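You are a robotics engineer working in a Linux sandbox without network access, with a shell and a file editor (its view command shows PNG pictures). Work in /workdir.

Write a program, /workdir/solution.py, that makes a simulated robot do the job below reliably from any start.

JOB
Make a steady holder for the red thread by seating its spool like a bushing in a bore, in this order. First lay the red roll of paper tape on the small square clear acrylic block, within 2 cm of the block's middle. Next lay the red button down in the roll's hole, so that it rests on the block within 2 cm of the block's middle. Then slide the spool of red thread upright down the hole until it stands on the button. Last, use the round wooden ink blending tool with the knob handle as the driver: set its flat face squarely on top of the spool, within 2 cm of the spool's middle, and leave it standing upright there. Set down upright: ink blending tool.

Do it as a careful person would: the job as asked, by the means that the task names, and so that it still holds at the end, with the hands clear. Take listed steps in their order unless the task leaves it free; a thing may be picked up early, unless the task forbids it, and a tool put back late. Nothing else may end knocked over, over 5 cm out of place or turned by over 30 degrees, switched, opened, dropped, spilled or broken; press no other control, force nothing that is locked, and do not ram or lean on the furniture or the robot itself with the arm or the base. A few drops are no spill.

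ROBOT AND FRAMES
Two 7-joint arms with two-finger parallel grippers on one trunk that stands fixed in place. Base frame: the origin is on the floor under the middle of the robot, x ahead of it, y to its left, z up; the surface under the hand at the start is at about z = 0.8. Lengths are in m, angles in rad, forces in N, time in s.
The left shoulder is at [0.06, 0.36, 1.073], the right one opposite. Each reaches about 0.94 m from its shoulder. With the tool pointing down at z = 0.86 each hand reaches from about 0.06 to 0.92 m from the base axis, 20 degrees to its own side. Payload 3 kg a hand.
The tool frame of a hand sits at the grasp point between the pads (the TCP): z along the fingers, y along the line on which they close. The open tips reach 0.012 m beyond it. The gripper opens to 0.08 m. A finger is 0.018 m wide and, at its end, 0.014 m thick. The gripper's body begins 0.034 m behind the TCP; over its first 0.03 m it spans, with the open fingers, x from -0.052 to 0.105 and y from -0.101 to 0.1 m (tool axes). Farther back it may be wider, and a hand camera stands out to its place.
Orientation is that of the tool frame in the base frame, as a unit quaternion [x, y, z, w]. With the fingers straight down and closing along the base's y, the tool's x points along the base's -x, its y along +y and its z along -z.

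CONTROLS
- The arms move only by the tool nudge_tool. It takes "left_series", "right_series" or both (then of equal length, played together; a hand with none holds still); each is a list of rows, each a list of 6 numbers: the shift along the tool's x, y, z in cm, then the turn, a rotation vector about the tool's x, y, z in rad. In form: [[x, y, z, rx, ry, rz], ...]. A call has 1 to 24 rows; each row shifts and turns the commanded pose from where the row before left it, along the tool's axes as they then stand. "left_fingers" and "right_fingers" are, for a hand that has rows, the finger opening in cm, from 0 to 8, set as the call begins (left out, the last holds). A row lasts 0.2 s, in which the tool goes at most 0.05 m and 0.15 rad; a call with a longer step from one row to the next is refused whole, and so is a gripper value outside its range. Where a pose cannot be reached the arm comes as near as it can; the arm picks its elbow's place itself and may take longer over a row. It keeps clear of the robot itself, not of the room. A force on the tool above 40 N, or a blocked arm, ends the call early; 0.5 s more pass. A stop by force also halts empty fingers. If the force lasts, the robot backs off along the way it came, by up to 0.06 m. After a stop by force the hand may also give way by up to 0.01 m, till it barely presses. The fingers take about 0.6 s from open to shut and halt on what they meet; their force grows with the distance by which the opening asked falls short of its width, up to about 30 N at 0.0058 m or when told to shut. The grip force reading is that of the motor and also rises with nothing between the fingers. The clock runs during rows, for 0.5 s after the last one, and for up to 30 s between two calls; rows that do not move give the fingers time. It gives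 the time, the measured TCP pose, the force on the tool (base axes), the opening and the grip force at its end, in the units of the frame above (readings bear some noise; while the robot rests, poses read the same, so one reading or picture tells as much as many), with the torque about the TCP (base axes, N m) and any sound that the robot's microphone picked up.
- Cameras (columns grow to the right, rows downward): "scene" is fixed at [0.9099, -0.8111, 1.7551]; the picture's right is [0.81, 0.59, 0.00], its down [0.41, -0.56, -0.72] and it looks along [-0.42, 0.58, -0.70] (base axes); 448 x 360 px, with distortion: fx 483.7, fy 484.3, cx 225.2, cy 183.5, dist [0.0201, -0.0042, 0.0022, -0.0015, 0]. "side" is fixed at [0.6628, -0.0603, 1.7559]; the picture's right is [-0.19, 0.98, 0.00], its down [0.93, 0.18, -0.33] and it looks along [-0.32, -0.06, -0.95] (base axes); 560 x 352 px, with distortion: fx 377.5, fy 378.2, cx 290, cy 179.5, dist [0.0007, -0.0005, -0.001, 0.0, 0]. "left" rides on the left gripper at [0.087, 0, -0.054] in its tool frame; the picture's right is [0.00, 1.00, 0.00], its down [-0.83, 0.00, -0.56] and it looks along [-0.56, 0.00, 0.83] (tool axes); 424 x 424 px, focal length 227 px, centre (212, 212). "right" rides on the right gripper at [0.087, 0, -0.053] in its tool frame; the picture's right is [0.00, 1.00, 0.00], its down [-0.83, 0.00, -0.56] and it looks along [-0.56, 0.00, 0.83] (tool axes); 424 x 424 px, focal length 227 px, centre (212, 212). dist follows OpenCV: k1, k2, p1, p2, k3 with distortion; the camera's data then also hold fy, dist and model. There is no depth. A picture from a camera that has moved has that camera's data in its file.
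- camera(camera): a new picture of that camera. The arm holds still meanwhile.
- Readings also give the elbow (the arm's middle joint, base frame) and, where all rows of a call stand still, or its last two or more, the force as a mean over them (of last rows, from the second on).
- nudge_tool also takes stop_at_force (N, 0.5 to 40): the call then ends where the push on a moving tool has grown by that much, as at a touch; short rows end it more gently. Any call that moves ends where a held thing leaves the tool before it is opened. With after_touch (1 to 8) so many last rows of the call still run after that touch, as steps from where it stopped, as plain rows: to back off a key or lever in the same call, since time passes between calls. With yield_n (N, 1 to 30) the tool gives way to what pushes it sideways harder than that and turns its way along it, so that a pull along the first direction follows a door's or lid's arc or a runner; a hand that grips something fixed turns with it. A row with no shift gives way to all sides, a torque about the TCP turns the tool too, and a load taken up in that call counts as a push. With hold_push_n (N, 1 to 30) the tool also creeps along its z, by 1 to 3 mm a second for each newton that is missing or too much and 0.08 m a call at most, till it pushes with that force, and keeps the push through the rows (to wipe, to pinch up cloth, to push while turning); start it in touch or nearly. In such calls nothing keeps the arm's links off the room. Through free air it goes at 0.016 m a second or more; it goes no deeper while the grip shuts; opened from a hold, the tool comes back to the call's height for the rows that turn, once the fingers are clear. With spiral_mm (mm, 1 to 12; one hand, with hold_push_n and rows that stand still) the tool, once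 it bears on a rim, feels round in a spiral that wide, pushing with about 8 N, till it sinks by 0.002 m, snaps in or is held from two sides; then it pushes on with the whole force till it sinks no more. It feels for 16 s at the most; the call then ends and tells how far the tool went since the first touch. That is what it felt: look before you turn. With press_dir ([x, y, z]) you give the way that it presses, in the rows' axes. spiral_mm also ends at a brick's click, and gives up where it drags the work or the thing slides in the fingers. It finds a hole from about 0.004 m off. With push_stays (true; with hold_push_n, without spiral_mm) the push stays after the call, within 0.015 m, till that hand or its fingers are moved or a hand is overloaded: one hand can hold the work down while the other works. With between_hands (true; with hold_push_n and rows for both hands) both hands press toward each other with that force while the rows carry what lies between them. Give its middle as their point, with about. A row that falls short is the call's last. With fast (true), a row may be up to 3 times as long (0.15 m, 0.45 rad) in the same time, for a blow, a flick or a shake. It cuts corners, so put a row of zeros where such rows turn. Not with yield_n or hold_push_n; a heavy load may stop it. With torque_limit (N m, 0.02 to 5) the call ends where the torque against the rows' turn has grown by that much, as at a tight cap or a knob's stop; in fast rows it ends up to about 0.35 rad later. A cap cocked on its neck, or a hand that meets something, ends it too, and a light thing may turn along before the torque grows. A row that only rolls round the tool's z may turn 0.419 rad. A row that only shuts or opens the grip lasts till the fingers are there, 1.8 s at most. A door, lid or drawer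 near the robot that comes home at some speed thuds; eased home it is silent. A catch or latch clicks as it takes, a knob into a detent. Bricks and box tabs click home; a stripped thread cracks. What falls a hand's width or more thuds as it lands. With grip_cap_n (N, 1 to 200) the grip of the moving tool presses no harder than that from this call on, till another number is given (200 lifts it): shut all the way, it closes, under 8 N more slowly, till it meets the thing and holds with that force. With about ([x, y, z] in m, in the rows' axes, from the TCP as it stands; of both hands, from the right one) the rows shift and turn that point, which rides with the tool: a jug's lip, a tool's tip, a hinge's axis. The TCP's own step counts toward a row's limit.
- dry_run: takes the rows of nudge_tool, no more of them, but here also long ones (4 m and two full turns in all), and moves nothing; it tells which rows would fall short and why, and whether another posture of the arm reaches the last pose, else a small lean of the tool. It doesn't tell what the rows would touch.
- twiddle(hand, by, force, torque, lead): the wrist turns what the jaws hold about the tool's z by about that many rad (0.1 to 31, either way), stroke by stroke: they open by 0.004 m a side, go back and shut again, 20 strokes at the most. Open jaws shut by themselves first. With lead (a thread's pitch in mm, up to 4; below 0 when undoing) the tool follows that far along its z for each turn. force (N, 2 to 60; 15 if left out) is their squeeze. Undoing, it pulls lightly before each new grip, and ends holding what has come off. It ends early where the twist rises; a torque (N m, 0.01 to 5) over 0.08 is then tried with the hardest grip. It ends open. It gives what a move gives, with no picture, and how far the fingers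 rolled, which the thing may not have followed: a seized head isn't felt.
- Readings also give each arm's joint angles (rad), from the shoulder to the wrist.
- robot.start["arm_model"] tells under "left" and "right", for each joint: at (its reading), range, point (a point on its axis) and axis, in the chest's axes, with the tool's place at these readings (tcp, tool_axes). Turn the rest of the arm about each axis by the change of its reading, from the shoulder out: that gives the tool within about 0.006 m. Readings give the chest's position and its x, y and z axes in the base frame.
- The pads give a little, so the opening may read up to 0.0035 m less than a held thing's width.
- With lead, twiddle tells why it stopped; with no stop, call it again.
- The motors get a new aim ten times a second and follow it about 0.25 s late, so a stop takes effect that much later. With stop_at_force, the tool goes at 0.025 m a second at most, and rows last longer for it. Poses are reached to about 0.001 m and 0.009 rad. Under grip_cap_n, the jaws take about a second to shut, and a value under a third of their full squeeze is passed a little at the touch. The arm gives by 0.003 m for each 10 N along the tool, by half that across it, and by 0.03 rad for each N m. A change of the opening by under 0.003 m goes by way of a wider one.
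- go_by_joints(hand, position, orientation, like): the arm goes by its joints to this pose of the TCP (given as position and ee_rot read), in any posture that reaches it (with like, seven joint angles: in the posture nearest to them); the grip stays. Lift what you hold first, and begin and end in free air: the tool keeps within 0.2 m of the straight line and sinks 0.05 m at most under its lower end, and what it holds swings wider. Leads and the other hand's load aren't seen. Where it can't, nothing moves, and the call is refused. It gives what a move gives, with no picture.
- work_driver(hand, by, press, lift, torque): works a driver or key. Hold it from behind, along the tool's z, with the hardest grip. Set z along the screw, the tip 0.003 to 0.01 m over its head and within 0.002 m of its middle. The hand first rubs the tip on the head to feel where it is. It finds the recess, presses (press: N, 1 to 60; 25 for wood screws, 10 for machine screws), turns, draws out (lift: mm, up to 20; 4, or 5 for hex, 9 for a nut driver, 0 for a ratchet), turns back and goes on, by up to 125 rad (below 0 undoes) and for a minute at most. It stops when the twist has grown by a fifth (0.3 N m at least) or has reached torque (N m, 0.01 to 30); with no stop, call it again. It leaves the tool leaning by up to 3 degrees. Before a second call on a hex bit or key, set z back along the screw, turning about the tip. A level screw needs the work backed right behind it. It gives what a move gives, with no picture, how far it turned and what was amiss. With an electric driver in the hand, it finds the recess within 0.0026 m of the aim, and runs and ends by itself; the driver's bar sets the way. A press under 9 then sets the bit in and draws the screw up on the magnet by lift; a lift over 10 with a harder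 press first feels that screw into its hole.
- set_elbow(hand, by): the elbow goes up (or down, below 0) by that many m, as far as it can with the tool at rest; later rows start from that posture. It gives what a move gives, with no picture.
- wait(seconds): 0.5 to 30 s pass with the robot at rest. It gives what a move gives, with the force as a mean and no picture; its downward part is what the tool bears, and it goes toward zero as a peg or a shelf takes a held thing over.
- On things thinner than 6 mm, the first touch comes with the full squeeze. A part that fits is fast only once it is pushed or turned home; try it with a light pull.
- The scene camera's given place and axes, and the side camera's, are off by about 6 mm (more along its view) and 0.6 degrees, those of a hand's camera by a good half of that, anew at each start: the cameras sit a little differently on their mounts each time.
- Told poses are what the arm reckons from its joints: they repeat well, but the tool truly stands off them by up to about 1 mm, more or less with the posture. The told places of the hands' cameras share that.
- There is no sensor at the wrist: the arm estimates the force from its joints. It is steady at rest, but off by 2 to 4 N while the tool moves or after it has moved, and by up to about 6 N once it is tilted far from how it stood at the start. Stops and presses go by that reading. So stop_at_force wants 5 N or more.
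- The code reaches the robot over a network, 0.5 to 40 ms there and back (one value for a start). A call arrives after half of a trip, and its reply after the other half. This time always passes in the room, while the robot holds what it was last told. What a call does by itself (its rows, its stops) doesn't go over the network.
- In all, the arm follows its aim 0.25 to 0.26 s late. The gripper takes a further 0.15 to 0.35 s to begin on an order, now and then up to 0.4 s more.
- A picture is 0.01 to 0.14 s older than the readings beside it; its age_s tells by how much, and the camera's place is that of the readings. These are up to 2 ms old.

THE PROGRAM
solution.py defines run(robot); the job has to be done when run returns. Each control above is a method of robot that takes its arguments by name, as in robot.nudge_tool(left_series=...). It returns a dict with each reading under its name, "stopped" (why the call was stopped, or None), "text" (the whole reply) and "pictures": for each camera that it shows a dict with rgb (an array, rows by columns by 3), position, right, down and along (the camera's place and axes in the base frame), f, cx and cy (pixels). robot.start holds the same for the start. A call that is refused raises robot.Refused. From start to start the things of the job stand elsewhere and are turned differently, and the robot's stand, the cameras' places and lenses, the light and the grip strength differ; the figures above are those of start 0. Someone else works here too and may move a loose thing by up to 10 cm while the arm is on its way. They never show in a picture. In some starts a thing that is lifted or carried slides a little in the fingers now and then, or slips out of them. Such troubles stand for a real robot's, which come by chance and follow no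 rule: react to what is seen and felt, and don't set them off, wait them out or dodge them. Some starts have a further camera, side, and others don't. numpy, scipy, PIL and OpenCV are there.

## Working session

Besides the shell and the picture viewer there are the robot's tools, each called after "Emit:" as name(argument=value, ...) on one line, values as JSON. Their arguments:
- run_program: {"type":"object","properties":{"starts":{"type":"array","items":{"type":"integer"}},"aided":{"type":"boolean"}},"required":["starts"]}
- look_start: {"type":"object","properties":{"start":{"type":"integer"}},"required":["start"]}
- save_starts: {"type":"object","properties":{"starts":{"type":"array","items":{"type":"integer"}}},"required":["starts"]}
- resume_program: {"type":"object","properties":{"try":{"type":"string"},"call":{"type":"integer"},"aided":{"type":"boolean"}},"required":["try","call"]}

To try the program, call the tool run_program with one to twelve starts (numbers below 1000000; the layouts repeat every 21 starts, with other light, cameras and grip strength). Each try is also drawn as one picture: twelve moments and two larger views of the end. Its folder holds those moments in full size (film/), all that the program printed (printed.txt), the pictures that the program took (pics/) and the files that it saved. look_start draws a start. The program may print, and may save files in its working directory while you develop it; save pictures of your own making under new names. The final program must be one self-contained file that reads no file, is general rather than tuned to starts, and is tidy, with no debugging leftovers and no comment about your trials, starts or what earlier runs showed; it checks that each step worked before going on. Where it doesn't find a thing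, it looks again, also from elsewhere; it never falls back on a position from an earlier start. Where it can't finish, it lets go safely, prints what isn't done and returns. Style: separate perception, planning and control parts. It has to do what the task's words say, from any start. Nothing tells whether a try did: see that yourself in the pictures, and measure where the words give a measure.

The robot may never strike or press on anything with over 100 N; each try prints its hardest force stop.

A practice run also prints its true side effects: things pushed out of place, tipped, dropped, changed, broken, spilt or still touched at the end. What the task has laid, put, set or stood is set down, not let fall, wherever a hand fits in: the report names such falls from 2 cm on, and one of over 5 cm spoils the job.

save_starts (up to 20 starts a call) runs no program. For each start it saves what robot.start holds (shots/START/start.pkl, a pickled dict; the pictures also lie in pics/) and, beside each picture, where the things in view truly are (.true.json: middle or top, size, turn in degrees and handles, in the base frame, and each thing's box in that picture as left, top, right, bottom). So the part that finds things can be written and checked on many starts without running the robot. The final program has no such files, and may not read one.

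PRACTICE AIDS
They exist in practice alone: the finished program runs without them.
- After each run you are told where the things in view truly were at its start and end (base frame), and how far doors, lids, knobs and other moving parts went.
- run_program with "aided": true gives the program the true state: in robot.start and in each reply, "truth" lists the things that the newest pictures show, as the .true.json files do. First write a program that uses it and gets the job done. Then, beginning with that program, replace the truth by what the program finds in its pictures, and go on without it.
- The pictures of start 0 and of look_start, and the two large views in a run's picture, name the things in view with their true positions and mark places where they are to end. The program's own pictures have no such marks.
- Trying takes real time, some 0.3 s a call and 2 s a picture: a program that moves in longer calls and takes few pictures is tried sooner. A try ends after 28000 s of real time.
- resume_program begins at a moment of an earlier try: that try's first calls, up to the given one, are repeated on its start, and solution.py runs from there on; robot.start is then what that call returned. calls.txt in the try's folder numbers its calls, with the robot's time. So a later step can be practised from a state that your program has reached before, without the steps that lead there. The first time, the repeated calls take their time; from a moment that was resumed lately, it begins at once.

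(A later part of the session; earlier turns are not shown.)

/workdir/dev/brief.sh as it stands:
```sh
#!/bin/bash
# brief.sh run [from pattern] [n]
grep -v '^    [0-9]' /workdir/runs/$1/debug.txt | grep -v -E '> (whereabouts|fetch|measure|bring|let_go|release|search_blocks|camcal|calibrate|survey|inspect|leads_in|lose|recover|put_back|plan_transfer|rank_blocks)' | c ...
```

Emit:
run_program(starts=[7,9,10,11,12,13], aided=true)

```text
start 7: the program ran to its end; ended at 336 s after 183 calls; force stops 0; side effects: none; picture: runs/034_start7/film.png
truly, at the start (base frame, m): red paper tape roll middle [0.598, 0.025, 0.807], turned 89.0 degrees; small acrylic block middle [0.862, 0.042, 0.809], turned -75.0 degrees; button middle [0.57, -0.231, 0.802], turned 48.0 degrees; thread spool middle [0.627, 0.212, 0.821], turned -163.0 degrees; ink blending tool middle [0.536, 0.088, 0.832], turned -68.0 degrees; button middle [0.705, -0.15, 0.802], turned -90.0 degrees; fine-tip glue bottle middle [0.705, -0.35, 0.812], turned -90.0 degrees; glue nozzle middle [0.745, -0.35, 0.812], turned -90.0 degrees; teal sparkle pen middle [0.777, -0.315, 0.806], turned 92.0 degrees; silver sparkle pen middle [0.814, -0.318, 0.806], turned 95.0 degrees; teal pen cap middle [0.779, -0.37, 0.806], turned 92.0 degrees; gold sparkle pen middle [0.851, -0.322, 0.806], turned 98.0 degrees; silver pen cap middle [0.819, -0.374, 0.806], turned 95.0 degrees; wax picker middle [0.885, -0.297, 0.804], turned -3.0 degrees; large acrylic block middle [0.805, 0.325, 0.806], turned -82.0 degrees; gold pen cap middle [0.858, -0.377, 0.806], turned 98.0 degrees
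truly, at the end (base frame, m): red paper tape roll middle [0.867, 0.043, 0.822], turned -80.0 degrees; small acrylic block middle [0.863, 0.042, 0.809], turned -75.0 degrees; button middle [0.866, 0.045, 0.816], turned -104.0 degrees; thread spool middle [0.867, 0.043, 0.85], turned 7.0 degrees; ink blending tool middle [0.869, 0.042, 0.904], turned 120.0 degrees
Not done: the spool does not stand on the button: its flange stuck 14 mm above it under a push of 15 N
cpu 31

start 9: the program ran to its end; ended at 533 s after 263 calls; force stops 0; side effects: none; picture: runs/034_start9/film.png
truly, at the start (base frame, m): red paper tape roll middle [0.386, -0.15, 0.807], turned 68.0 degrees; small acrylic block middle [0.612, -0.108, 0.809], turned -75.0 degrees; button middle [0.475, -0.349, 0.802], turned -122.0 degrees; thread spool middle [0.399, 0.083, 0.821], turned 161.0 degrees; ink blending tool middle [0.316, 0.11, 0.832], turned -61.0 degrees; large acrylic block middle [0.555, 0.175, 0.806], turned -82.0 degrees; white background card middle [0.57, 0.3, 0.8], turned -94.0 degrees; cream note card middle [0.655, 0.175, 0.8], turned -87.0 degrees; button middle [0.455, -0.3, 0.802], turned -90.0 degrees; noel stamp middle [0.735, 0.27, 0.813], turned -100.0 degrees; blue ink pad lid middle [0.755, 0.175, 0.812], turned -95.0 degrees; blue ink pad middle [0.755, 0.175, 0.807], turned -95.0 degrees; teal sparkle pen middle [0.527, -0.465, 0.806], turned 92.0 degrees; fine-tip glue bottle middle [0.455, -0.5, 0.812], turned -90.0 degrees; glue nozzle middle [0.495, -0.5, 0.812], turned -90.0 degrees; small silver snowflake middle [0.669, -0.067, 0.804], turned -67.0 degrees
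truly, at the end (base frame, m): red paper tape roll middle [0.615, -0.111, 0.822], turned -30.0 degrees; small acrylic block middle [0.613, -0.108, 0.809], turned -75.0 degrees; button middle [0.615, -0.111, 0.816], turned -13.0 degrees; thread spool middle [0.615, -0.112, 0.85], turned -167.0 degrees; ink blending tool middle [0.616, -0.111, 0.904], turned 33.0 degrees; fine-tip glue bottle middle [0.455, -0.5, 0.812], turned -90.0 degrees; glue nozzle middle [0.495, -0.5, 0.812], turned -90.0 degrees; art brush middle [0.515, 0.52, 0.805], turned -88.0 degrees; teal pen cap middle [0.529, -0.52, 0.806], turned 92.0 degrees; medium snowflake die middle [0.545, -0.625, 0.8], turned -90.0 degrees; die press crank middle [0.647, -0.745, 0.926], turned to 0.0 degrees (shut 0.0, open 1440.0); gold glitter card middle [0.545, -0.73, 0.8], turned -86.0 degrees; silver pen cap middle [0.569, -0.524, 0.806], turned 95.0 degrees; teal sparkle pen middle [0.527, -0.465, 0.806], turned 92.0 degrees; powdered gift tag middle [0.6, 0.6, 0.8], turned -96.0 degrees; silver sparkle pen middle [0.564, -0.468, 0.806], turned 95.0 degrees
truly, parts that move: star punch button slides from 0 (shut) to 8 (open) mm: -0 at the start, -0 to -0 on the way, -0 at the end; second advent drawer slides from 0 (shut) to 92 (open) mm: 0 at the start, 0 to 0 on the way, 0 at the end; die press crank turns from 0 (shut) to 1440 (open) degrees: 0 at the start, 0 to 0 on the way, 0 at the end
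Trouble: the tape roll slipped out of the fingers
Trouble: the tape roll slipped out of the fingers
Trouble: the thread spool slipped out of the fingers
Trouble: the blending tool slipped out of the fingers
Not done: the spool does not stand on the button: its flange stuck 13 mm above it under a push of 15 N
cpu 95

start 10: the program ran to its end; ended at 546 s after 277 calls; force stops 0; side effects: spool red tipped; picture: runs/034_start10/film.png
truly, at the start (base frame, m): red paper tape roll middle [0.312, -0.089, 0.807], turned 141.0 degrees; small acrylic block middle [0.612, -0.008, 0.809], turned -75.0 degrees; button middle [0.375, -0.008, 0.802], turned -165.0 degrees; thread spool middle [0.413, 0.167, 0.821], turned -76.0 degrees; ink blending tool middle [0.42, 0.32, 0.832], turned 46.0 degrees; button middle [0.455, -0.2, 0.802], turned -90.0 degrees; large acrylic block middle [0.555, 0.275, 0.806], turned -82.0 degrees; white background card middle [0.57, 0.4, 0.8], turned -94.0 degrees; medium silver snowflake middle [0.627, 0.003, 0.804], turned -88.0 degrees; large silver snowflake middle [0.684, -0.034, 0.804], turned -33.0 degrees; white card panel middle [0.668, -0.005, 0.804], turned -129.0 degrees; grid paper pad middle [0.674, -0.011, 0.802], turned -90.0 degrees; teal sparkle pen middle [0.527, -0.364, 0.806], turned 92.0 degrees; cream note card middle [0.655, 0.275, 0.8], turned -87.0 degrees; silver sparkle pen middle [0.564, -0.368, 0.806], turned 95.0 degrees; small silver snowflake middle [0.669, 0.033, 0.804], turned -67.0 degrees
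truly, at the end (base frame, m): red paper tape roll middle [0.617, -0.008, 0.822], turned 78.0 degrees; small acrylic block middle [0.614, -0.008, 0.809], turned -75.0 degrees; button middle [0.616, -0.008, 0.816], turned 121.0 degrees; thread spool middle [0.579, -0.086, 0.818], turned 170.0 degrees; ink blending tool middle [0.42, 0.32, 0.832], turned 46.0 degrees; medium silver snowflake middle [0.628, 0.002, 0.804], turned -88.0 degrees; button middle [0.455, -0.2, 0.802], turned -90.0 degrees; white card panel middle [0.669, -0.005, 0.804], turned -129.0 degrees; grid paper pad middle [0.674, -0.011, 0.802], turned -90.0 degrees; large silver snowflake middle [0.685, -0.034, 0.804], turned -33.0 degrees; small silver snowflake middle [0.67, 0.032, 0.804], turned -67.0 degrees; red stopper pin middle [0.598, -0.245, 0.802], turned -165.0 degrees; teal sparkle pen middle [0.527, -0.364, 0.806], turned 92.0 degrees; aqua snowflake middle [0.782, -0.178, 0.817], turned -77.0 degrees; scratched cutting plate middle [0.801, -0.157, 0.814], turned -96.0 degrees; practice card middle [0.806, -0.143, 0.816], turned -100.0 degrees
truly, parts that move: third advent drawer slides from 0 (shut) to 92 (open) mm: 0 at the start, 0 to 0 on the way, 0 at the end
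st):
  File "solution.py", line 1700, in run
    _run(_Spy(robot))
    ~~~~^^^^^^^^^^^^^
  File "solution.py", line 1606, in run
    job.work()
    ~~~~~~~~^^
  File "solution.py", line 1671, in g
    r = f(*a, **k)
  File "solution.py", line 1580, in work
    return self.go_on()
           ~~~~~~~~~~^^
  File "solution.py", line 1671, in g
    r = f(*a, **k)
  File "solution.py", line 1559, in go_on
    step.act()
    ~~~~~~~~^^
  File "solution.py", line 1671, in g
    r = f(*a, **k)
  File "solution.py", line 1528, in seat_spool
    arm, place, roll = self.fetch_for(SPOOL, ROLL)
                       ~~~~~~~~~~~~~~^^^^^^^^^^^^^
  File "solution.py", line 1671, in g
    r = f(*a, **k)
  File "solution.py", line 1459, in fetch_for
    arm, place = bench.fetch(shape, bench.things[support_shape].top)
                                    ~~~~~~~~~~~~^^^^^^^^^^^^^^^
KeyError: Shape(name='tape roll', outline=((0, 0, None), (13.4, 0, (0.84, 0.68, 0.48)), (15.5, 0, (0.76, 0.58, 0.8)), (20.8, 0, (0.41, 0.44, 1.05)), (20.8, 15, (0.48, 0.45, 0.62)), (15.5, 15, (0.41, 0.44, 1.05)), (13.4, 15, (0.76, 0.58, 0.8)), (0, 15, (0.84, 0.68, 0.48))), grip_height=0.018000000000000002, grip_width=0.04, least_score=0.72, droop=None)
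Traceback (most recent call last):
  File "solution.py", line 1700, in run
    _run(_Spy(robot))
    ~~~~^^^^^^^^^^^^^
  File "solution.py", line 1606, in run
    job.work()
    ~~~~~~~~^^
  File "solution.py", line 1671, in g
    r = f(*a, **k)
  File "solution.py", line 1580, in work
    return self.go_on()
           ~~~~~~~~~~^^
  File "solution.py", line 1671, in g
    r = f(*a, **k)
  File "solution.py", line 1559, in go_on
    step.act()
    ~~~~~~~~^^
  File "solution.py", line 1671, in g
    r = f(*a, **k)
  File "solution.py", line 1528, in seat_spool
    arm, place, roll = self.fetch_for(SPOOL, ROLL)
                       ~~~~~~~~~~~~~~^^^^^^^^^^^^^
  File "solution.py", line 1671, in g
    r = f(*a, **k)
  File "solution.py", line 1459, in fetch_for
    arm, place = bench.fetch(shape, bench.things[support_shape].top)
                                    ~~~~~~~~~~~~^^^^^^^^^^^^^^^
KeyError: Shape(name='tape roll', outline=((0, 0, None), (13.4, 0, (0.84, 0.68, 0.48)), (15.5, 0, (0.76, 0.58, 0.8)), (20.8, 0, (0.41, 0.44, 1.05)), (20.8, 15, (0.48, 0.45, 0.62)), (15.5, 15, (0.41, 0.44, 1.05)), (13.4, 15, (0.76, 0.58, 0.8)), (0, 15, (0.84, 0.68, 0.48))), grip_height=0.018000000000000002, grip_width=0.04, least_score=0.72, droop=None)

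cpu 54

start 11: the program ran to its end; ended at 568 s after 343 calls; force stops 0; side effects: none; picture: runs/034_start11/film.png
truly, at the start (base frame, m): red paper tape roll middle [0.453, -0.152, 0.807], turned 178.0 degrees; small acrylic block middle [0.662, -0.008, 0.809], turned -75.0 degrees; button middle [0.529, -0.237, 0.802], turned 15.0 degrees; thread spool middle [0.47, 0.342, 0.821], turned -110.0 degrees; ink blending tool middle [0.499, 0.271, 0.832], turned -133.0 degrees; wax picker middle [0.685, -0.347, 0.804], turned -3.0 degrees; button middle [0.505, -0.2, 0.802], turned -90.0 degrees; silver sparkle pen middle [0.614, -0.368, 0.806], turned 95.0 degrees; gold sparkle pen middle [0.651, -0.372, 0.806], turned 98.0 degrees; teal sparkle pen middle [0.577, -0.364, 0.806], turned 92.0 degrees; aqua snowflake middle [0.832, -0.178, 0.817], turned -77.0 degrees; large silver snowflake middle [0.734, -0.034, 0.804], turned -33.0 degrees; scratched cutting plate middle [0.851, -0.157, 0.814], turned -96.0 degrees; glue nozzle middle [0.545, -0.4, 0.812], turned -90.0 degrees; frosted base plate middle [0.852, -0.162, 0.807], turned -97.0 degrees; silver pen cap middle [0.619, -0.424, 0.806], turned 95.0 degrees
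truly, at the end (base frame, m): red paper tape roll middle [0.669, -0.008, 0.822], turned 108.0 degrees; small acrylic block middle [0.665, -0.009, 0.809], turned -75.0 degrees; button middle [0.668, -0.011, 0.816], turned -69.0 degrees; thread spool middle [0.669, -0.008, 0.85], turned -79.0 degrees; ink blending tool middle [0.496, 0.256, 0.832], turned 32.0 degrees; art brush middle [0.565, 0.62, 0.805], turned -88.0 degrees; fine-tip glue bottle middle [0.505, -0.4, 0.812], turned -90.0 degrees; gold glitter card middle [0.595, -0.63, 0.8], turned -86.0 degrees; die press crank middle [0.697, -0.645, 0.926], turned to 0.0 degrees (shut 0.0, open 1440.0); medium snowflake die middle [0.595, -0.525, 0.8], turned -90.0 degrees; red square card middle [0.595, -0.735, 0.8], turned -93.0 degrees; glue nozzle middle [0.545, -0.4, 0.812], turned -90.0 degrees; teal pen cap middle [0.579, -0.42, 0.806], turned 92.0 degrees
truly, parts that move: star punch button slides from 0 (shut) to 8 (open) mm: -0 at the start, -0 to -0 on the way, -0 at the end; die press crank turns from 0 (shut) to 1440 (open) degrees: 0 at the start, 0 to 0 on the way, 0 at the end
Trouble: the thread spool is off its place
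Trouble: the thread spool does not stand upright in the middle of the roll's hole
Trouble: the blending tool is off its place
Trouble: the thread spool is no longer in its place
Trouble: the thread spool is off its place
Trouble: the thread spool does not stand upright in the middle of the roll's hole
Not done: slide the spool into the roll's hole
Not done: stand the blending tool on the spool
cpu 37

start 12: the program ran to its end; ended at 275 s after 152 calls; force stops 0; side effects: none; picture: runs/034_start12/film.png
truly, at the start (base frame, m): red paper tape roll middle [0.351, -0.222, 0.807], turned -99.0 degrees; small acrylic block middle [0.612, -0.058, 0.809], turned -75.0 degrees; button middle [0.469, -0.198, 0.802], turned 61.0 degrees; thread spool middle [0.352, 0.154, 0.821], turned 98.0 degrees; ink blending tool middle [0.474, 0.296, 0.832], turned 38.0 degrees; button middle [0.455, -0.25, 0.802], turned -90.0 degrees; silver sparkle pen middle [0.564, -0.418, 0.806], turned 95.0 degrees; teal sparkle pen middle [0.527, -0.415, 0.806], turned 92.0 degrees; gold sparkle pen middle [0.601, -0.422, 0.806], turned 98.0 degrees; wax picker middle [0.635, -0.397, 0.804], turned -3.0 degrees; glue nozzle middle [0.495, -0.45, 0.812], turned -90.0 degrees; aqua snowflake middle [0.781, -0.228, 0.817], turned -77.0 degrees; silver pen cap middle [0.569, -0.474, 0.806], turned 95.0 degrees; teal pen cap middle [0.529, -0.47, 0.806], turned 92.0 degrees; fine-tip glue bottle middle [0.455, -0.45, 0.812], turned -90.0 degrees; gold pen cap middle [0.608, -0.477, 0.806], turned 98.0 degrees
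truly, at the end (base frame, m): red paper tape roll middle [0.614, -0.057, 0.822], turned -163.0 degrees; small acrylic block middle [0.613, -0.058, 0.809], turned -75.0 degrees; button middle [0.613, -0.058, 0.816], turned -39.0 degrees; thread spool middle [0.614, -0.057, 0.85], turned 8.0 degrees; ink blending tool middle [0.613, -0.058, 0.904], turned -80.0 degrees; art brush middle [0.515, 0.57, 0.805], turned -88.0 degrees; fine-tip glue bottle middle [0.455, -0.45, 0.812], turned -90.0 degrees; die press crank middle [0.647, -0.695, 0.926], turned to 0.0 degrees (shut 0.0, open 1440.0); glue nozzle middle [0.495, -0.45, 0.812], turned -90.0 degrees; medium snowflake die middle [0.545, -0.575, 0.8], turned -90.0 degrees; gold glitter card middle [0.545, -0.68, 0.8], turned -86.0 degrees; teal pen cap middle [0.529, -0.47, 0.806], turned 92.0 degrees; red square card middle [0.545, -0.785, 0.8], turned -93.0 degrees; silver pen cap middle [0.569, -0.474, 0.806], turned 95.0 degrees; teal sparkle pen middle [0.527, -0.415, 0.806], turned 92.0 degrees; gold pen cap middle [0.608, -0.477, 0.806], turned 98.0 degrees
truly, parts that move: third advent drawer slides from 0 (shut) to 92 (open) mm: 0 at the start, 0 to 0 on the way, 0 at the end; second advent drawer slides from 0 (shut) to 92 (open) mm: 0 at the start, 0 to 0 on the way, 0 at the end; die press crank turns from 0 (shut) to 1440 (open) degrees: 0 at the start, 0 to 0 on the way, 0 at the end; star punch button slides from 0 (shut) to 8 (open) mm: -0 at the start, -0 to -0 on the way, -0 at the end
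Not done: the spool does not stand on the button: its flange stuck 12 mm above it under a push of 15 N
cpu 28

start 13: the program ran to its end; ended at 588 s after 300 calls; force stops 0; side effects: button red tipped; picture: runs/034_start13/film.png
truly, at the start (base frame, m): red paper tape roll middle [0.415, -0.08, 0.807], turned 54.0 degrees; small acrylic block middle [0.712, -0.058, 0.809], turned -75.0 degrees; button middle [0.368, -0.225, 0.802], turned 15.0 degrees; thread spool middle [0.477, 0.347, 0.821], turned 139.0 degrees; ink blending tool middle [0.449, 0.15, 0.832], turned 43.0 degrees; button middle [0.555, -0.25, 0.802], turned -90.0 degrees; medium silver snowflake middle [0.727, -0.048, 0.804], turned -88.0 degrees; white card panel middle [0.768, -0.055, 0.804], turned -129.0 degrees; grid paper pad middle [0.774, -0.061, 0.802], turned -90.0 degrees; small silver snowflake middle [0.769, -0.017, 0.804], turned -67.0 degrees; large silver snowflake middle [0.784, -0.084, 0.804], turned -33.0 degrees; large acrylic block middle [0.655, 0.225, 0.806], turned -82.0 degrees; white background card middle [0.67, 0.35, 0.8], turned -94.0 degrees; teal sparkle pen middle [0.627, -0.415, 0.806], turned 92.0 degrees; silver sparkle pen middle [0.664, -0.418, 0.806], turned 95.0 degrees; fine-tip glue bottle middle [0.555, -0.45, 0.812], turned -90.0 degrees
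truly, at the end (base frame, m): red paper tape roll middle [0.716, -0.059, 0.822], turned -138.0 degrees; small acrylic block middle [0.713, -0.058, 0.809], turned -74.0 degrees; thread spool middle [0.717, -0.06, 0.85], turned 86.0 degrees; ink blending tool middle [0.449, 0.15, 0.832], turned 43.0 degrees; fine-tip glue bottle middle [0.555, -0.45, 0.812], turned -90.0 degrees; art brush middle [0.615, 0.57, 0.805], turned -88.0 degrees; glue nozzle middle [0.595, -0.45, 0.812], turned -90.0 degrees
truly, parts that move: star punch button slides from 0 (shut) to 8 (open) mm: -0 at the start, -0 to -0 on the way, -0 at the end
Trouble: the tape roll slipped out of the fingers
Trouble: the tape roll slipped out of the fingers
Trouble: the red button slipped out of the fingers
Trouble: the thread spool slipped out of the fingers
Trouble: the thread spool does not stand upright in the middle of the roll's hole
Trouble: the thread spool does not stand upright in the middle of the roll's hole
Not done: slide the spool into the roll's hole
Not done: stand the blending tool on the spool
cpu 58
```

```bash
cd /workdir; dev/brief.sh 034_start10 "check_button" 70 | grep -v "HAND.* 2[0-9]\.[0-9]\]"
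```

```text
  > check_button None 
  > triangulate thread spool[412.9, 166.9, 800.2]s0.99 
  > reach_down True 
  > grasp True 
      TRUE spool [ 0.58  -0.06   0.851] 0
  HAND thread spool true-believed (tool mm) [-0.4  0.1  0.3] tilt 0
  > fit_load thread spool[580.9, -59.1, 832.2]ax[-0.009, 0.0, 1.0]s0.97 
  > set_down thread spool[614.6, -9.8, 828.6]s1.00 
      TRUE roll [ 0.614 -0.009  0.822] 1
      TRUE block [ 0.612 -0.008  0.809] 1
      TRUE spool [ 0.614 -0.01   0.851] 0
  HAND thread spool true-believed (tool mm) [-0.4 -0.4  1.5] tilt 0
  > fit_landed [tape roll[614.4, -9.2, 813.6]s0.89, thread spool[613.9, -11.2, 828.6]ax[-0.025, -0.031, 0.999]s0.97] 
  > set_down thread spool[614.3, -10.0, 828.6]s1.00 
      TRUE roll [ 0.614 -0.009  0.822] 0
      TRUE block [ 0.613 -0.008  0.809] 0
      TRUE spool [ 0.615 -0.009  0.851] 3
  HAND thread spool true-believed (tool mm) [ 1.1  0.1 -0.9] tilt 3
  > fit_landed [tape roll[614.2, -9.3, 813.6]s0.89, thread spool[614.2, -10.1, 828.6]s0.97] 
  > set_down thread spool[614.1, -9.9, 828.6]s1.00 
      TRUE spool [ 0.615 -0.008  0.851] 3
  HAND thread spool true-believed (tool mm) [ 1.9 -0.3 -1.3] tilt 3
  > fit_landed [tape roll[614.4, -9.2, 813.6]s0.89, thread spool[614.1, -9.8, 828.6]ax[0.005, 0.003, 1.0]s0.97] 
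  > set_down thread spool[614.4, -9.3, 828.6]s1.00 
      TRUE roll [ 0.615 -0.009  0.822] 0
  HAND thread spool true-believed (tool mm) [ 1.4 -0.3 -1.1] tilt 3
  > fit_landed [tape roll[614.8, -8.7, 813.6]s0.89, thread spool[614.4, -9.4, 828.6]s0.97] 
  > set_down thread spool[614.4, -9.5, 828.6]s1.00 
      TRUE roll [ 0.615 -0.008  0.822] 0
      TRUE spool [ 0.615 -0.008  0.85 ] 3
  HAND thread spool true-believed (tool mm) [ 1.5 -0.4 -0.6] tilt 3
  > fit_landed [tape roll[615.0, -8.2, 813.6]s0.89, thread spool[614.5, -9.3, 828.6]ax[0.006, 0.005, 1.0]s0.97] 
  > set_onto None 
  > seat_spool None 
      TRUE roll [ 0.616 -0.008  0.822] 0
      TRUE spool [ 0.616 -0.008  0.85 ] 2
  > triangulate thread spool[615.0, -8.8, 828.4]ax[0.025, 0.039, 0.999]s0.99 
  > fit_stack [tape roll[615.6, -7.7, 812.5]s0.89, thread spool[614.7, -8.7, 828.4]ax[0.033, 0.039, 0.999]s0.99] 
  !! check_spool the thread spool does not stand upright in the middle of the roll's hole
  !! go_on the thread spool does not stand upright in the middle of the roll's hole
Trouble: the thread spool does not stand upright in the middle of the roll's hole
  > take_stock None 
  > triangulate thread spool[615.2, -8.7, 829.0]ax[0.022, 0.047, 0.999]s0.99 
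  > reach_down True 
  > grasp True 
      TRUE roll [ 0.616 -0.007  0.822] 0
      TRUE spool [ 0.582 -0.057  0.851] 1
  HAND thread spool true-believed (tool mm) [-0.   0.   0.4] tilt 1
  > fit_load thread spool[582.9, -56.4, 831.7]ax[-0.023, -0.013, 1.0]s0.97 
  > set_down thread spool[615.9, -8.1, 827.5]s1.00 
      TRUE roll [ 0.616 -0.008  0.822] 1
      TRUE block [ 0.613 -0.008  0.809] 1
      TRUE spool [ 0.615 -0.009  0.85 ] 1
  HAND thread spool true-believed (tool mm) [-1.1 -0.2  2.2] tilt 1
  > fit_landed [tape roll[615.9, -8.5, 812.5]s0.85, thread spool[614.6, -9.9, 827.5]ax[-0.026, -0.043, 0.999]s0.97] 
  > set_down thread spool[616.2, -9.2, 827.5]s1.00 
      TRUE roll [ 0.616 -0.008  0.822] 0
      TRUE block [ 0.613 -0.008  0.809] 0
      TRUE spool [ 0.618 -0.007  0.851] 4
  HAND thread spool true-believed (tool mm) [ 2.6  0.2 -1.4] tilt 4
  > fit_landed [tape roll[615.9, -8.5, 812.5]s0.85, thread spool[616.0, -9.7, 827.5]ax[-0.009, -0.014, 1.0]s0.97] 
  > set_down thread spool[616.1, -8.5, 827.5]s1.00 
      TRUE spool [ 0.618 -0.005  0.852] 5
  HAND thread spool true-believed (tool mm) [ 2.9 -0.2 27. ] tilt 0
  HAND thread spool true-believed (tool mm) [ 3.6 -0.4 -3.2] tilt 5
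```

```bash
cd /workdir; dev/brief.sh 034_start11 "check_button" 100 | grep -v "HAND\|reach_down\|grasp True\|take_stock\|!! go_on\|!! check\|TRUE block\|TRUE btn" | cut -c1-150
```

```text
  > check_button None 
  > triangulate thread spool[470.2, 342.0, 800.5]s0.99 
      TRUE spool [ 0.634 -0.063  0.851] 1
  > fit_load thread spool[635.1, -61.3, 832.5]ax[-0.012, 0.025, 1.0]s0.96 
  > set_down thread spool[664.6, -12.2, 828.3]s1.00 
      TRUE roll [ 0.665 -0.012  0.822] 1
      TRUE spool [ 0.664 -0.014  0.851] 1
  > fit_landed [tape roll[664.7, -11.9, 813.3]s0.92, thread spool[663.4, -14.1, 828.4]ax[-0.035, -0.048, 0.998]s0.96] 
  > set_down thread spool[665.9, -11.8, 828.3]s1.00 
      TRUE roll [ 0.665 -0.012  0.822] 0
      TRUE spool [ 0.667 -0.011  0.851] 2
  > fit_landed [tape roll[665.1, -11.6, 813.3]s0.92, thread spool[665.6, -12.0, 828.3]s0.96] 
  > set_down thread spool[665.3, -11.4, 828.3]s1.00 
      TRUE spool [ 0.667 -0.01   0.851] 2
  > fit_landed [tape roll[664.7, -11.8, 813.3]s0.92, thread spool[665.1, -11.4, 828.3]s0.96] 
  > set_down thread spool[665.5, -12.0, 828.3]s1.00 
  > fit_landed [tape roll[665.1, -12.2, 813.3]s0.92, thread spool[665.5, -11.9, 828.3]ax[0.003, 0.004, 1.0]s0.96] 
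  > set_down thread spool[665.3, -12.8, 828.3]s1.00 
      TRUE spool [ 0.667 -0.011  0.851] 2
  > fit_landed [tape roll[665.2, -11.9, 813.3]s0.92, thread spool[665.5, -12.7, 828.3]s0.96] 
  > set_onto None 
  > seat_spool None 
      TRUE roll [ 0.666 -0.012  0.822] 0
      TRUE spool [ 0.662 -0.012  0.85 ] 14
  > triangulate thread spool[666.7, -11.9, 829.3]ax[-0.229, 0.005, 0.973]s0.99 
  !! inspect the thread spool is off its place
Trouble: the thread spool is off its place
  > triangulate thread spool[666.8, -12.0, 829.4]ax[-0.236, 0.006, 0.972]s0.99 
      TRUE roll [ 0.666 -0.011  0.822] 0
      TRUE spool [ 0.636 -0.058  0.853] 12
  > fit_load thread spool[639.4, -52.4, 834.6]ax[-0.13, -0.178, 0.975]s0.98 
  > set_down thread spool[666.0, -12.6, 828.3]s1.00 
      TRUE roll [ 0.666 -0.012  0.822] 0
      TRUE spool [ 0.665 -0.015  0.851] 1
  > fit_landed [tape roll[665.5, -11.9, 813.3]s0.92, thread spool[664.9, -14.5, 828.4]ax[-0.058, -0.069, 0.996]s0.98] 
  > set_down thread spool[665.3, -12.0, 828.3]s1.00 
      TRUE roll [ 0.666 -0.011  0.822] 0
      TRUE spool [ 0.667 -0.011  0.85 ] 6
  > fit_landed [tape roll[665.6, -11.6, 813.3]s0.92, thread spool[665.2, -11.8, 828.3]ax[0.012, 0.001, 1.0]s0.98] 
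  > set_down thread spool[665.6, -11.8, 828.3]s1.00 
      TRUE spool [ 0.667 -0.011  0.85 ] 5
  > fit_landed [tape roll[665.7, -11.6, 813.3]s0.92, thread spool[665.5, -11.9, 828.3]ax[0.006, 0.004, 1.0]s0.98] 
  > set_onto None 
  > seat_spool None 
      TRUE spool [ 0.666 -0.011  0.85 ] 4
  > triangulate thread spool[665.5, -12.4, 829.0]ax[0.03, 0.078, 0.997]s0.99 
  > fit_stack [tape roll[666.1, -10.8, 813.0]s0.92, thread spool[665.5, -12.3, 829.0]ax[0.031, 0.078, 0.996]s0.99] 
Trouble: the thread spool does not stand upright in the middle of the roll's hole
  > triangulate thread spool[665.4, -12.2, 829.4]ax[0.031, 0.08, 0.996]s0.99 
      TRUE spool [ 0.635 -0.06   0.851] 1
  > fit_load thread spool[636.2, -58.0, 832.2]ax[-0.018, 0.002, 1.0]s0.97 
  > set_down thread spool[665.5, -11.3, 828.0]s1.00 
      TRUE roll [ 0.666 -0.011  0.822] 1
      TRUE spool [ 0.665 -0.013  0.851] 1
  > fit_landed [tape roll[666.0, -10.8, 813.0]s0.91, thread spool[664.2, -13.3, 828.1]ax[-0.03, -0.052, 0.998]s0.97] 
  > set_down thread spool[666.8, -11.1, 828.0]s1.00 
      TRUE roll [ 0.666 -0.011  0.822] 0
      TRUE spool [ 0.668 -0.01   0.851] 2
  > fit_landed [tape roll[665.9, -10.9, 813.0]s0.91, thread spool[666.4, -11.7, 828.0]s0.97] 
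  > set_down thread spool[665.9, -11.4, 828.0]s1.00 
      TRUE spool [ 0.668 -0.009  0.851] 2
```

```bash
cd /workdir; ls src dev; wc -l src/*; cat src/00_head.py src/10_things.py
```

```text
dev:
a.png
b.png
base.py
brief.sh
build.sh
cam.py
collect.py
crop.py
data.py
e1.py
e10.py
e11.py
e12.py
e13.py
e14.py
e15.py
e16.py
e17.py
e18.py
e19.py
e2.py
e20.py
e21.py
e22.py
e3.py
e4.py
e5.py
e6.py
e7.py
e8.py
e9.py
ed.py
ins.py
lib.py
m0.png
m3.png
mont.py
r.txt
s.txt
sc.png
sd.png
sheet.py
showlog.py
src_v1
src_v2
t.txt
t1.py
t10.py
t11.py
t12.py
t13.py
t14.py
t15.py
t2.py
t3.py
t4.py
t5.py
t6.py
t7.py
t8.py
t9.py
tile.py

src:
00_head.py
10_things.py
20_perception.py
30_planning.py
40_control.py
50_bench.py
60_job.py
90_debug.py
   40 src/00_head.py
  147 src/10_things.py
  468 src/20_perception.py
  314 src/30_planning.py
  138 src/40_control.py
  307 src/50_bench.py
  194 src/60_job.py
   96 src/90_debug.py
 1704 total
"""Build a thread holder: tape roll on the acrylic block, button in its hole, spool, blending tool.

Parts: the things (known shapes), perception (pictures to places), planning (places to hand poses),
control (hand poses to robot calls) and the job (the steps, their checks and their retries).
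Lengths are in m, angles in rad and forces in N, all in the base frame unless said otherwise.
"""
from dataclasses import dataclass, field, replace
from functools import cached_property
from itertools import product

import cv2
import numpy as np
from scipy.optimize import least_squares
from scipy.spatial.transform import Rotation

MM = 0.001
AXES = np.eye(3)
UP = AXES[2]
TABLE_Z = 0.8
WORK_AREA = ((0.15, 1.0), (-0.6, 0.6))  # x and y limits within which things are looked for


class Trouble(Exception):
    """A step cannot be finished."""


class Slipped(Trouble):
    """A load has left the fingers; body is where it would have been had it stayed."""

    def __init__(self, body):
        super().__init__(f"the {body.shape.name} slipped out of the fingers")
        self.body = body


class Misplaced(Trouble):
    """A thing is not where its step was to leave it."""

    def __init__(self, shape, complaint):
        super().__init__(f"the {shape.name} {complaint}")
        self.shape = shape


# =====================================================================================
# The things
# =====================================================================================

# Colours as (green / red, blue / red, brightness against the table).
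TABLE = (0.87, 0.70, 1.0)
TAPE = (0.41, 0.44, 1.05)
TAPE_SIDE = (0.48, 0.45, 0.62)
CARDBOARD = (0.76, 0.58, 0.8)
HOLLOW = (0.84, 0.68, 0.48)
RED = (0.33, 0.28, 0.8)
WHITE = (0.99, 0.99, 1.3)
WOOD = (0.80, 0.57, 1.0)
FOAM = (0.91, 0.81, 0.6)


@dataclass(frozen=True)
class Shape:
    """A solid of revolution.

    The outline runs from the middle of the foot out, up and in to the middle of the top. Each
    entry is a point (radius, height) in mm and the colour of the band that leads to it.
    """
    name: str
    outline: tuple
    grip_height: float  # of the TCP over the foot
    grip_width: float   # what the gripper reads when it holds the thing there
    least_score: float  # a match below this is not the thing
    droop: float = None  # of its axis when it lies on its side; None if it does not tip over

    @property
    def tall(self):
        return self.droop is not None

    @property
    def radius(self):
        return MM * max(radius for radius, _, _ in self.outline)

    @property
    def height(self):
        return MM * max(height for _, height, _ in self.outline)


ROLL = Shape("tape roll", (
    (0, 0, None), (13.4, 0, HOLLOW), (15.5, 0, CARDBOARD), (20.8, 0, TAPE), (20.8, 15, TAPE_SIDE),
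    (15.5, 15, TAPE), (13.4, 15, CARDBOARD), (0, 15, HOLLOW)),
    grip_height=18 * MM, grip_width=40 * MM, least_score=0.72)
BUTTON = Shape("red button", (
    (0, 0, None), (10.2, 0, RED), (10.2, 3, RED), (0, 3, RED)),
    grip_height=13.8 * MM, grip_width=20.5 * MM, least_score=0.72)
SPOOL = Shape("thread spool", (
    (0, 0, None), (2.7, 0, HOLLOW), (13.8, 0, WHITE), (13.8, 4.3, WHITE), (12, 6.7, WHITE), (12, 35.9, RED),
    (13.8, 38.3, WHITE), (13.8, 42.6, WHITE), (2.7, 42.6, WHITE), (0, 42.6, HOLLOW)),
    grip_height=41 * MM, grip_width=27 * MM, least_score=0.72, droop=0.0)
TOOL = Shape("blending tool", (
    (0, 0, None), (15.8, 0, FOAM), (15.8, 9.4, FOAM), (15.5, 13.5, WOOD), (6, 16.5, WOOD), (5.2, 27, WOOD),
    (7.6, 39.5, WOOD), (10.3, 50.5, WOOD), (8.5, 61.5, WOOD), (3, 65, WOOD), (0, 65, WOOD)),
    grip_height=54 * MM, grip_width=19 * MM, least_score=0.6, droop=0.15)

BLOCK_SIDE = 48 * MM
BLOCK_HEIGHT = 10 * MM
CIRCLE = np.array([(np.cos(angle), np.sin(angle)) for angle in np.radians(np.arange(0, 360, 9))])


@dataclass(frozen=True)
class Body:
    """A shape somewhere: the middle of its foot and the way from there to its top."""
    shape: Shape
    foot: np.ndarray
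    axis: np.ndarray = field(default_factory=UP.copy)
    score: float = 0.0  # how well it matched the picture in which it was found

    def point(self, height):
        return self.foot + height * self.axis

    def ring(self, radius, height):
        """Points on a circle round the axis."""
        return self.point(height) + radius * CIRCLE @ self.across

    @property
    def across(self):
        """Two unit vectors square to the axis."""
        return np.linalg.svd(self.axis[None])[2][1:]

    @property
    def middle(self):
        return self.point(self.shape.height / 2)

    @property
    def top(self):
        return self.point(self.shape.height)

    @property
    def tilt(self):
        """The rotation vector that takes the vertical to its axis."""
        sideways = np.cross(UP, self.axis)
        size = np.linalg.norm(sideways)
        return sideways * np.arctan2(size, self.axis[2]) / max(size, 1e-9)

    @property
    def slant(self):
        return float(np.linalg.norm(self.tilt))

    @property
    def lying(self):
        return self.slant > 0.8

    @property
    def ground(self):
        """The height of its lowest point."""
        spread = np.hypot(*self.axis[:2])
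        return min(self.point(MM * height)[2] - MM * radius * spread for radius, height, _ in self.shape.outline)

    def moved(self, shift):
        return replace(self, foot=self.foot + shift)

    def turned(self, turn):
        """Turned round its middle by a rotation vector."""
        axis = Rotation.from_rotvec(turn).apply(self.axis)
        return replace(self, foot=self.middle - axis * self.shape.height / 2, axis=axis)


def resting(shape, lying):
    """The ways in which a shape may rest on the table, with its middle over the origin."""
    if not lying:
        return [Body(shape, TABLE_Z * UP)]
    if not shape.tall:
        return []
    body = Body(shape, np.zeros(3), np.array([np.cos(shape.droop), 0.0, -np.sin(shape.droop)]))
    body = body.moved(at_height(-body.middle, TABLE_Z - body.ground))
    return [body.turned(angle * UP) for angle in np.radians(np.arange(0, 360 if shape.droop else 180, 30))]


def gap(a, b):
    """Level distance between two points."""
    return float(np.hypot(a[0] - b[0], a[1] - b[1]))


def level(angle):
    """The level unit vector of a compass angle."""
    return np.array([np.cos(angle), np.sin(angle), 0.0])


def at_height(point, z):
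    return np.array([point[0], point[1], z])
```

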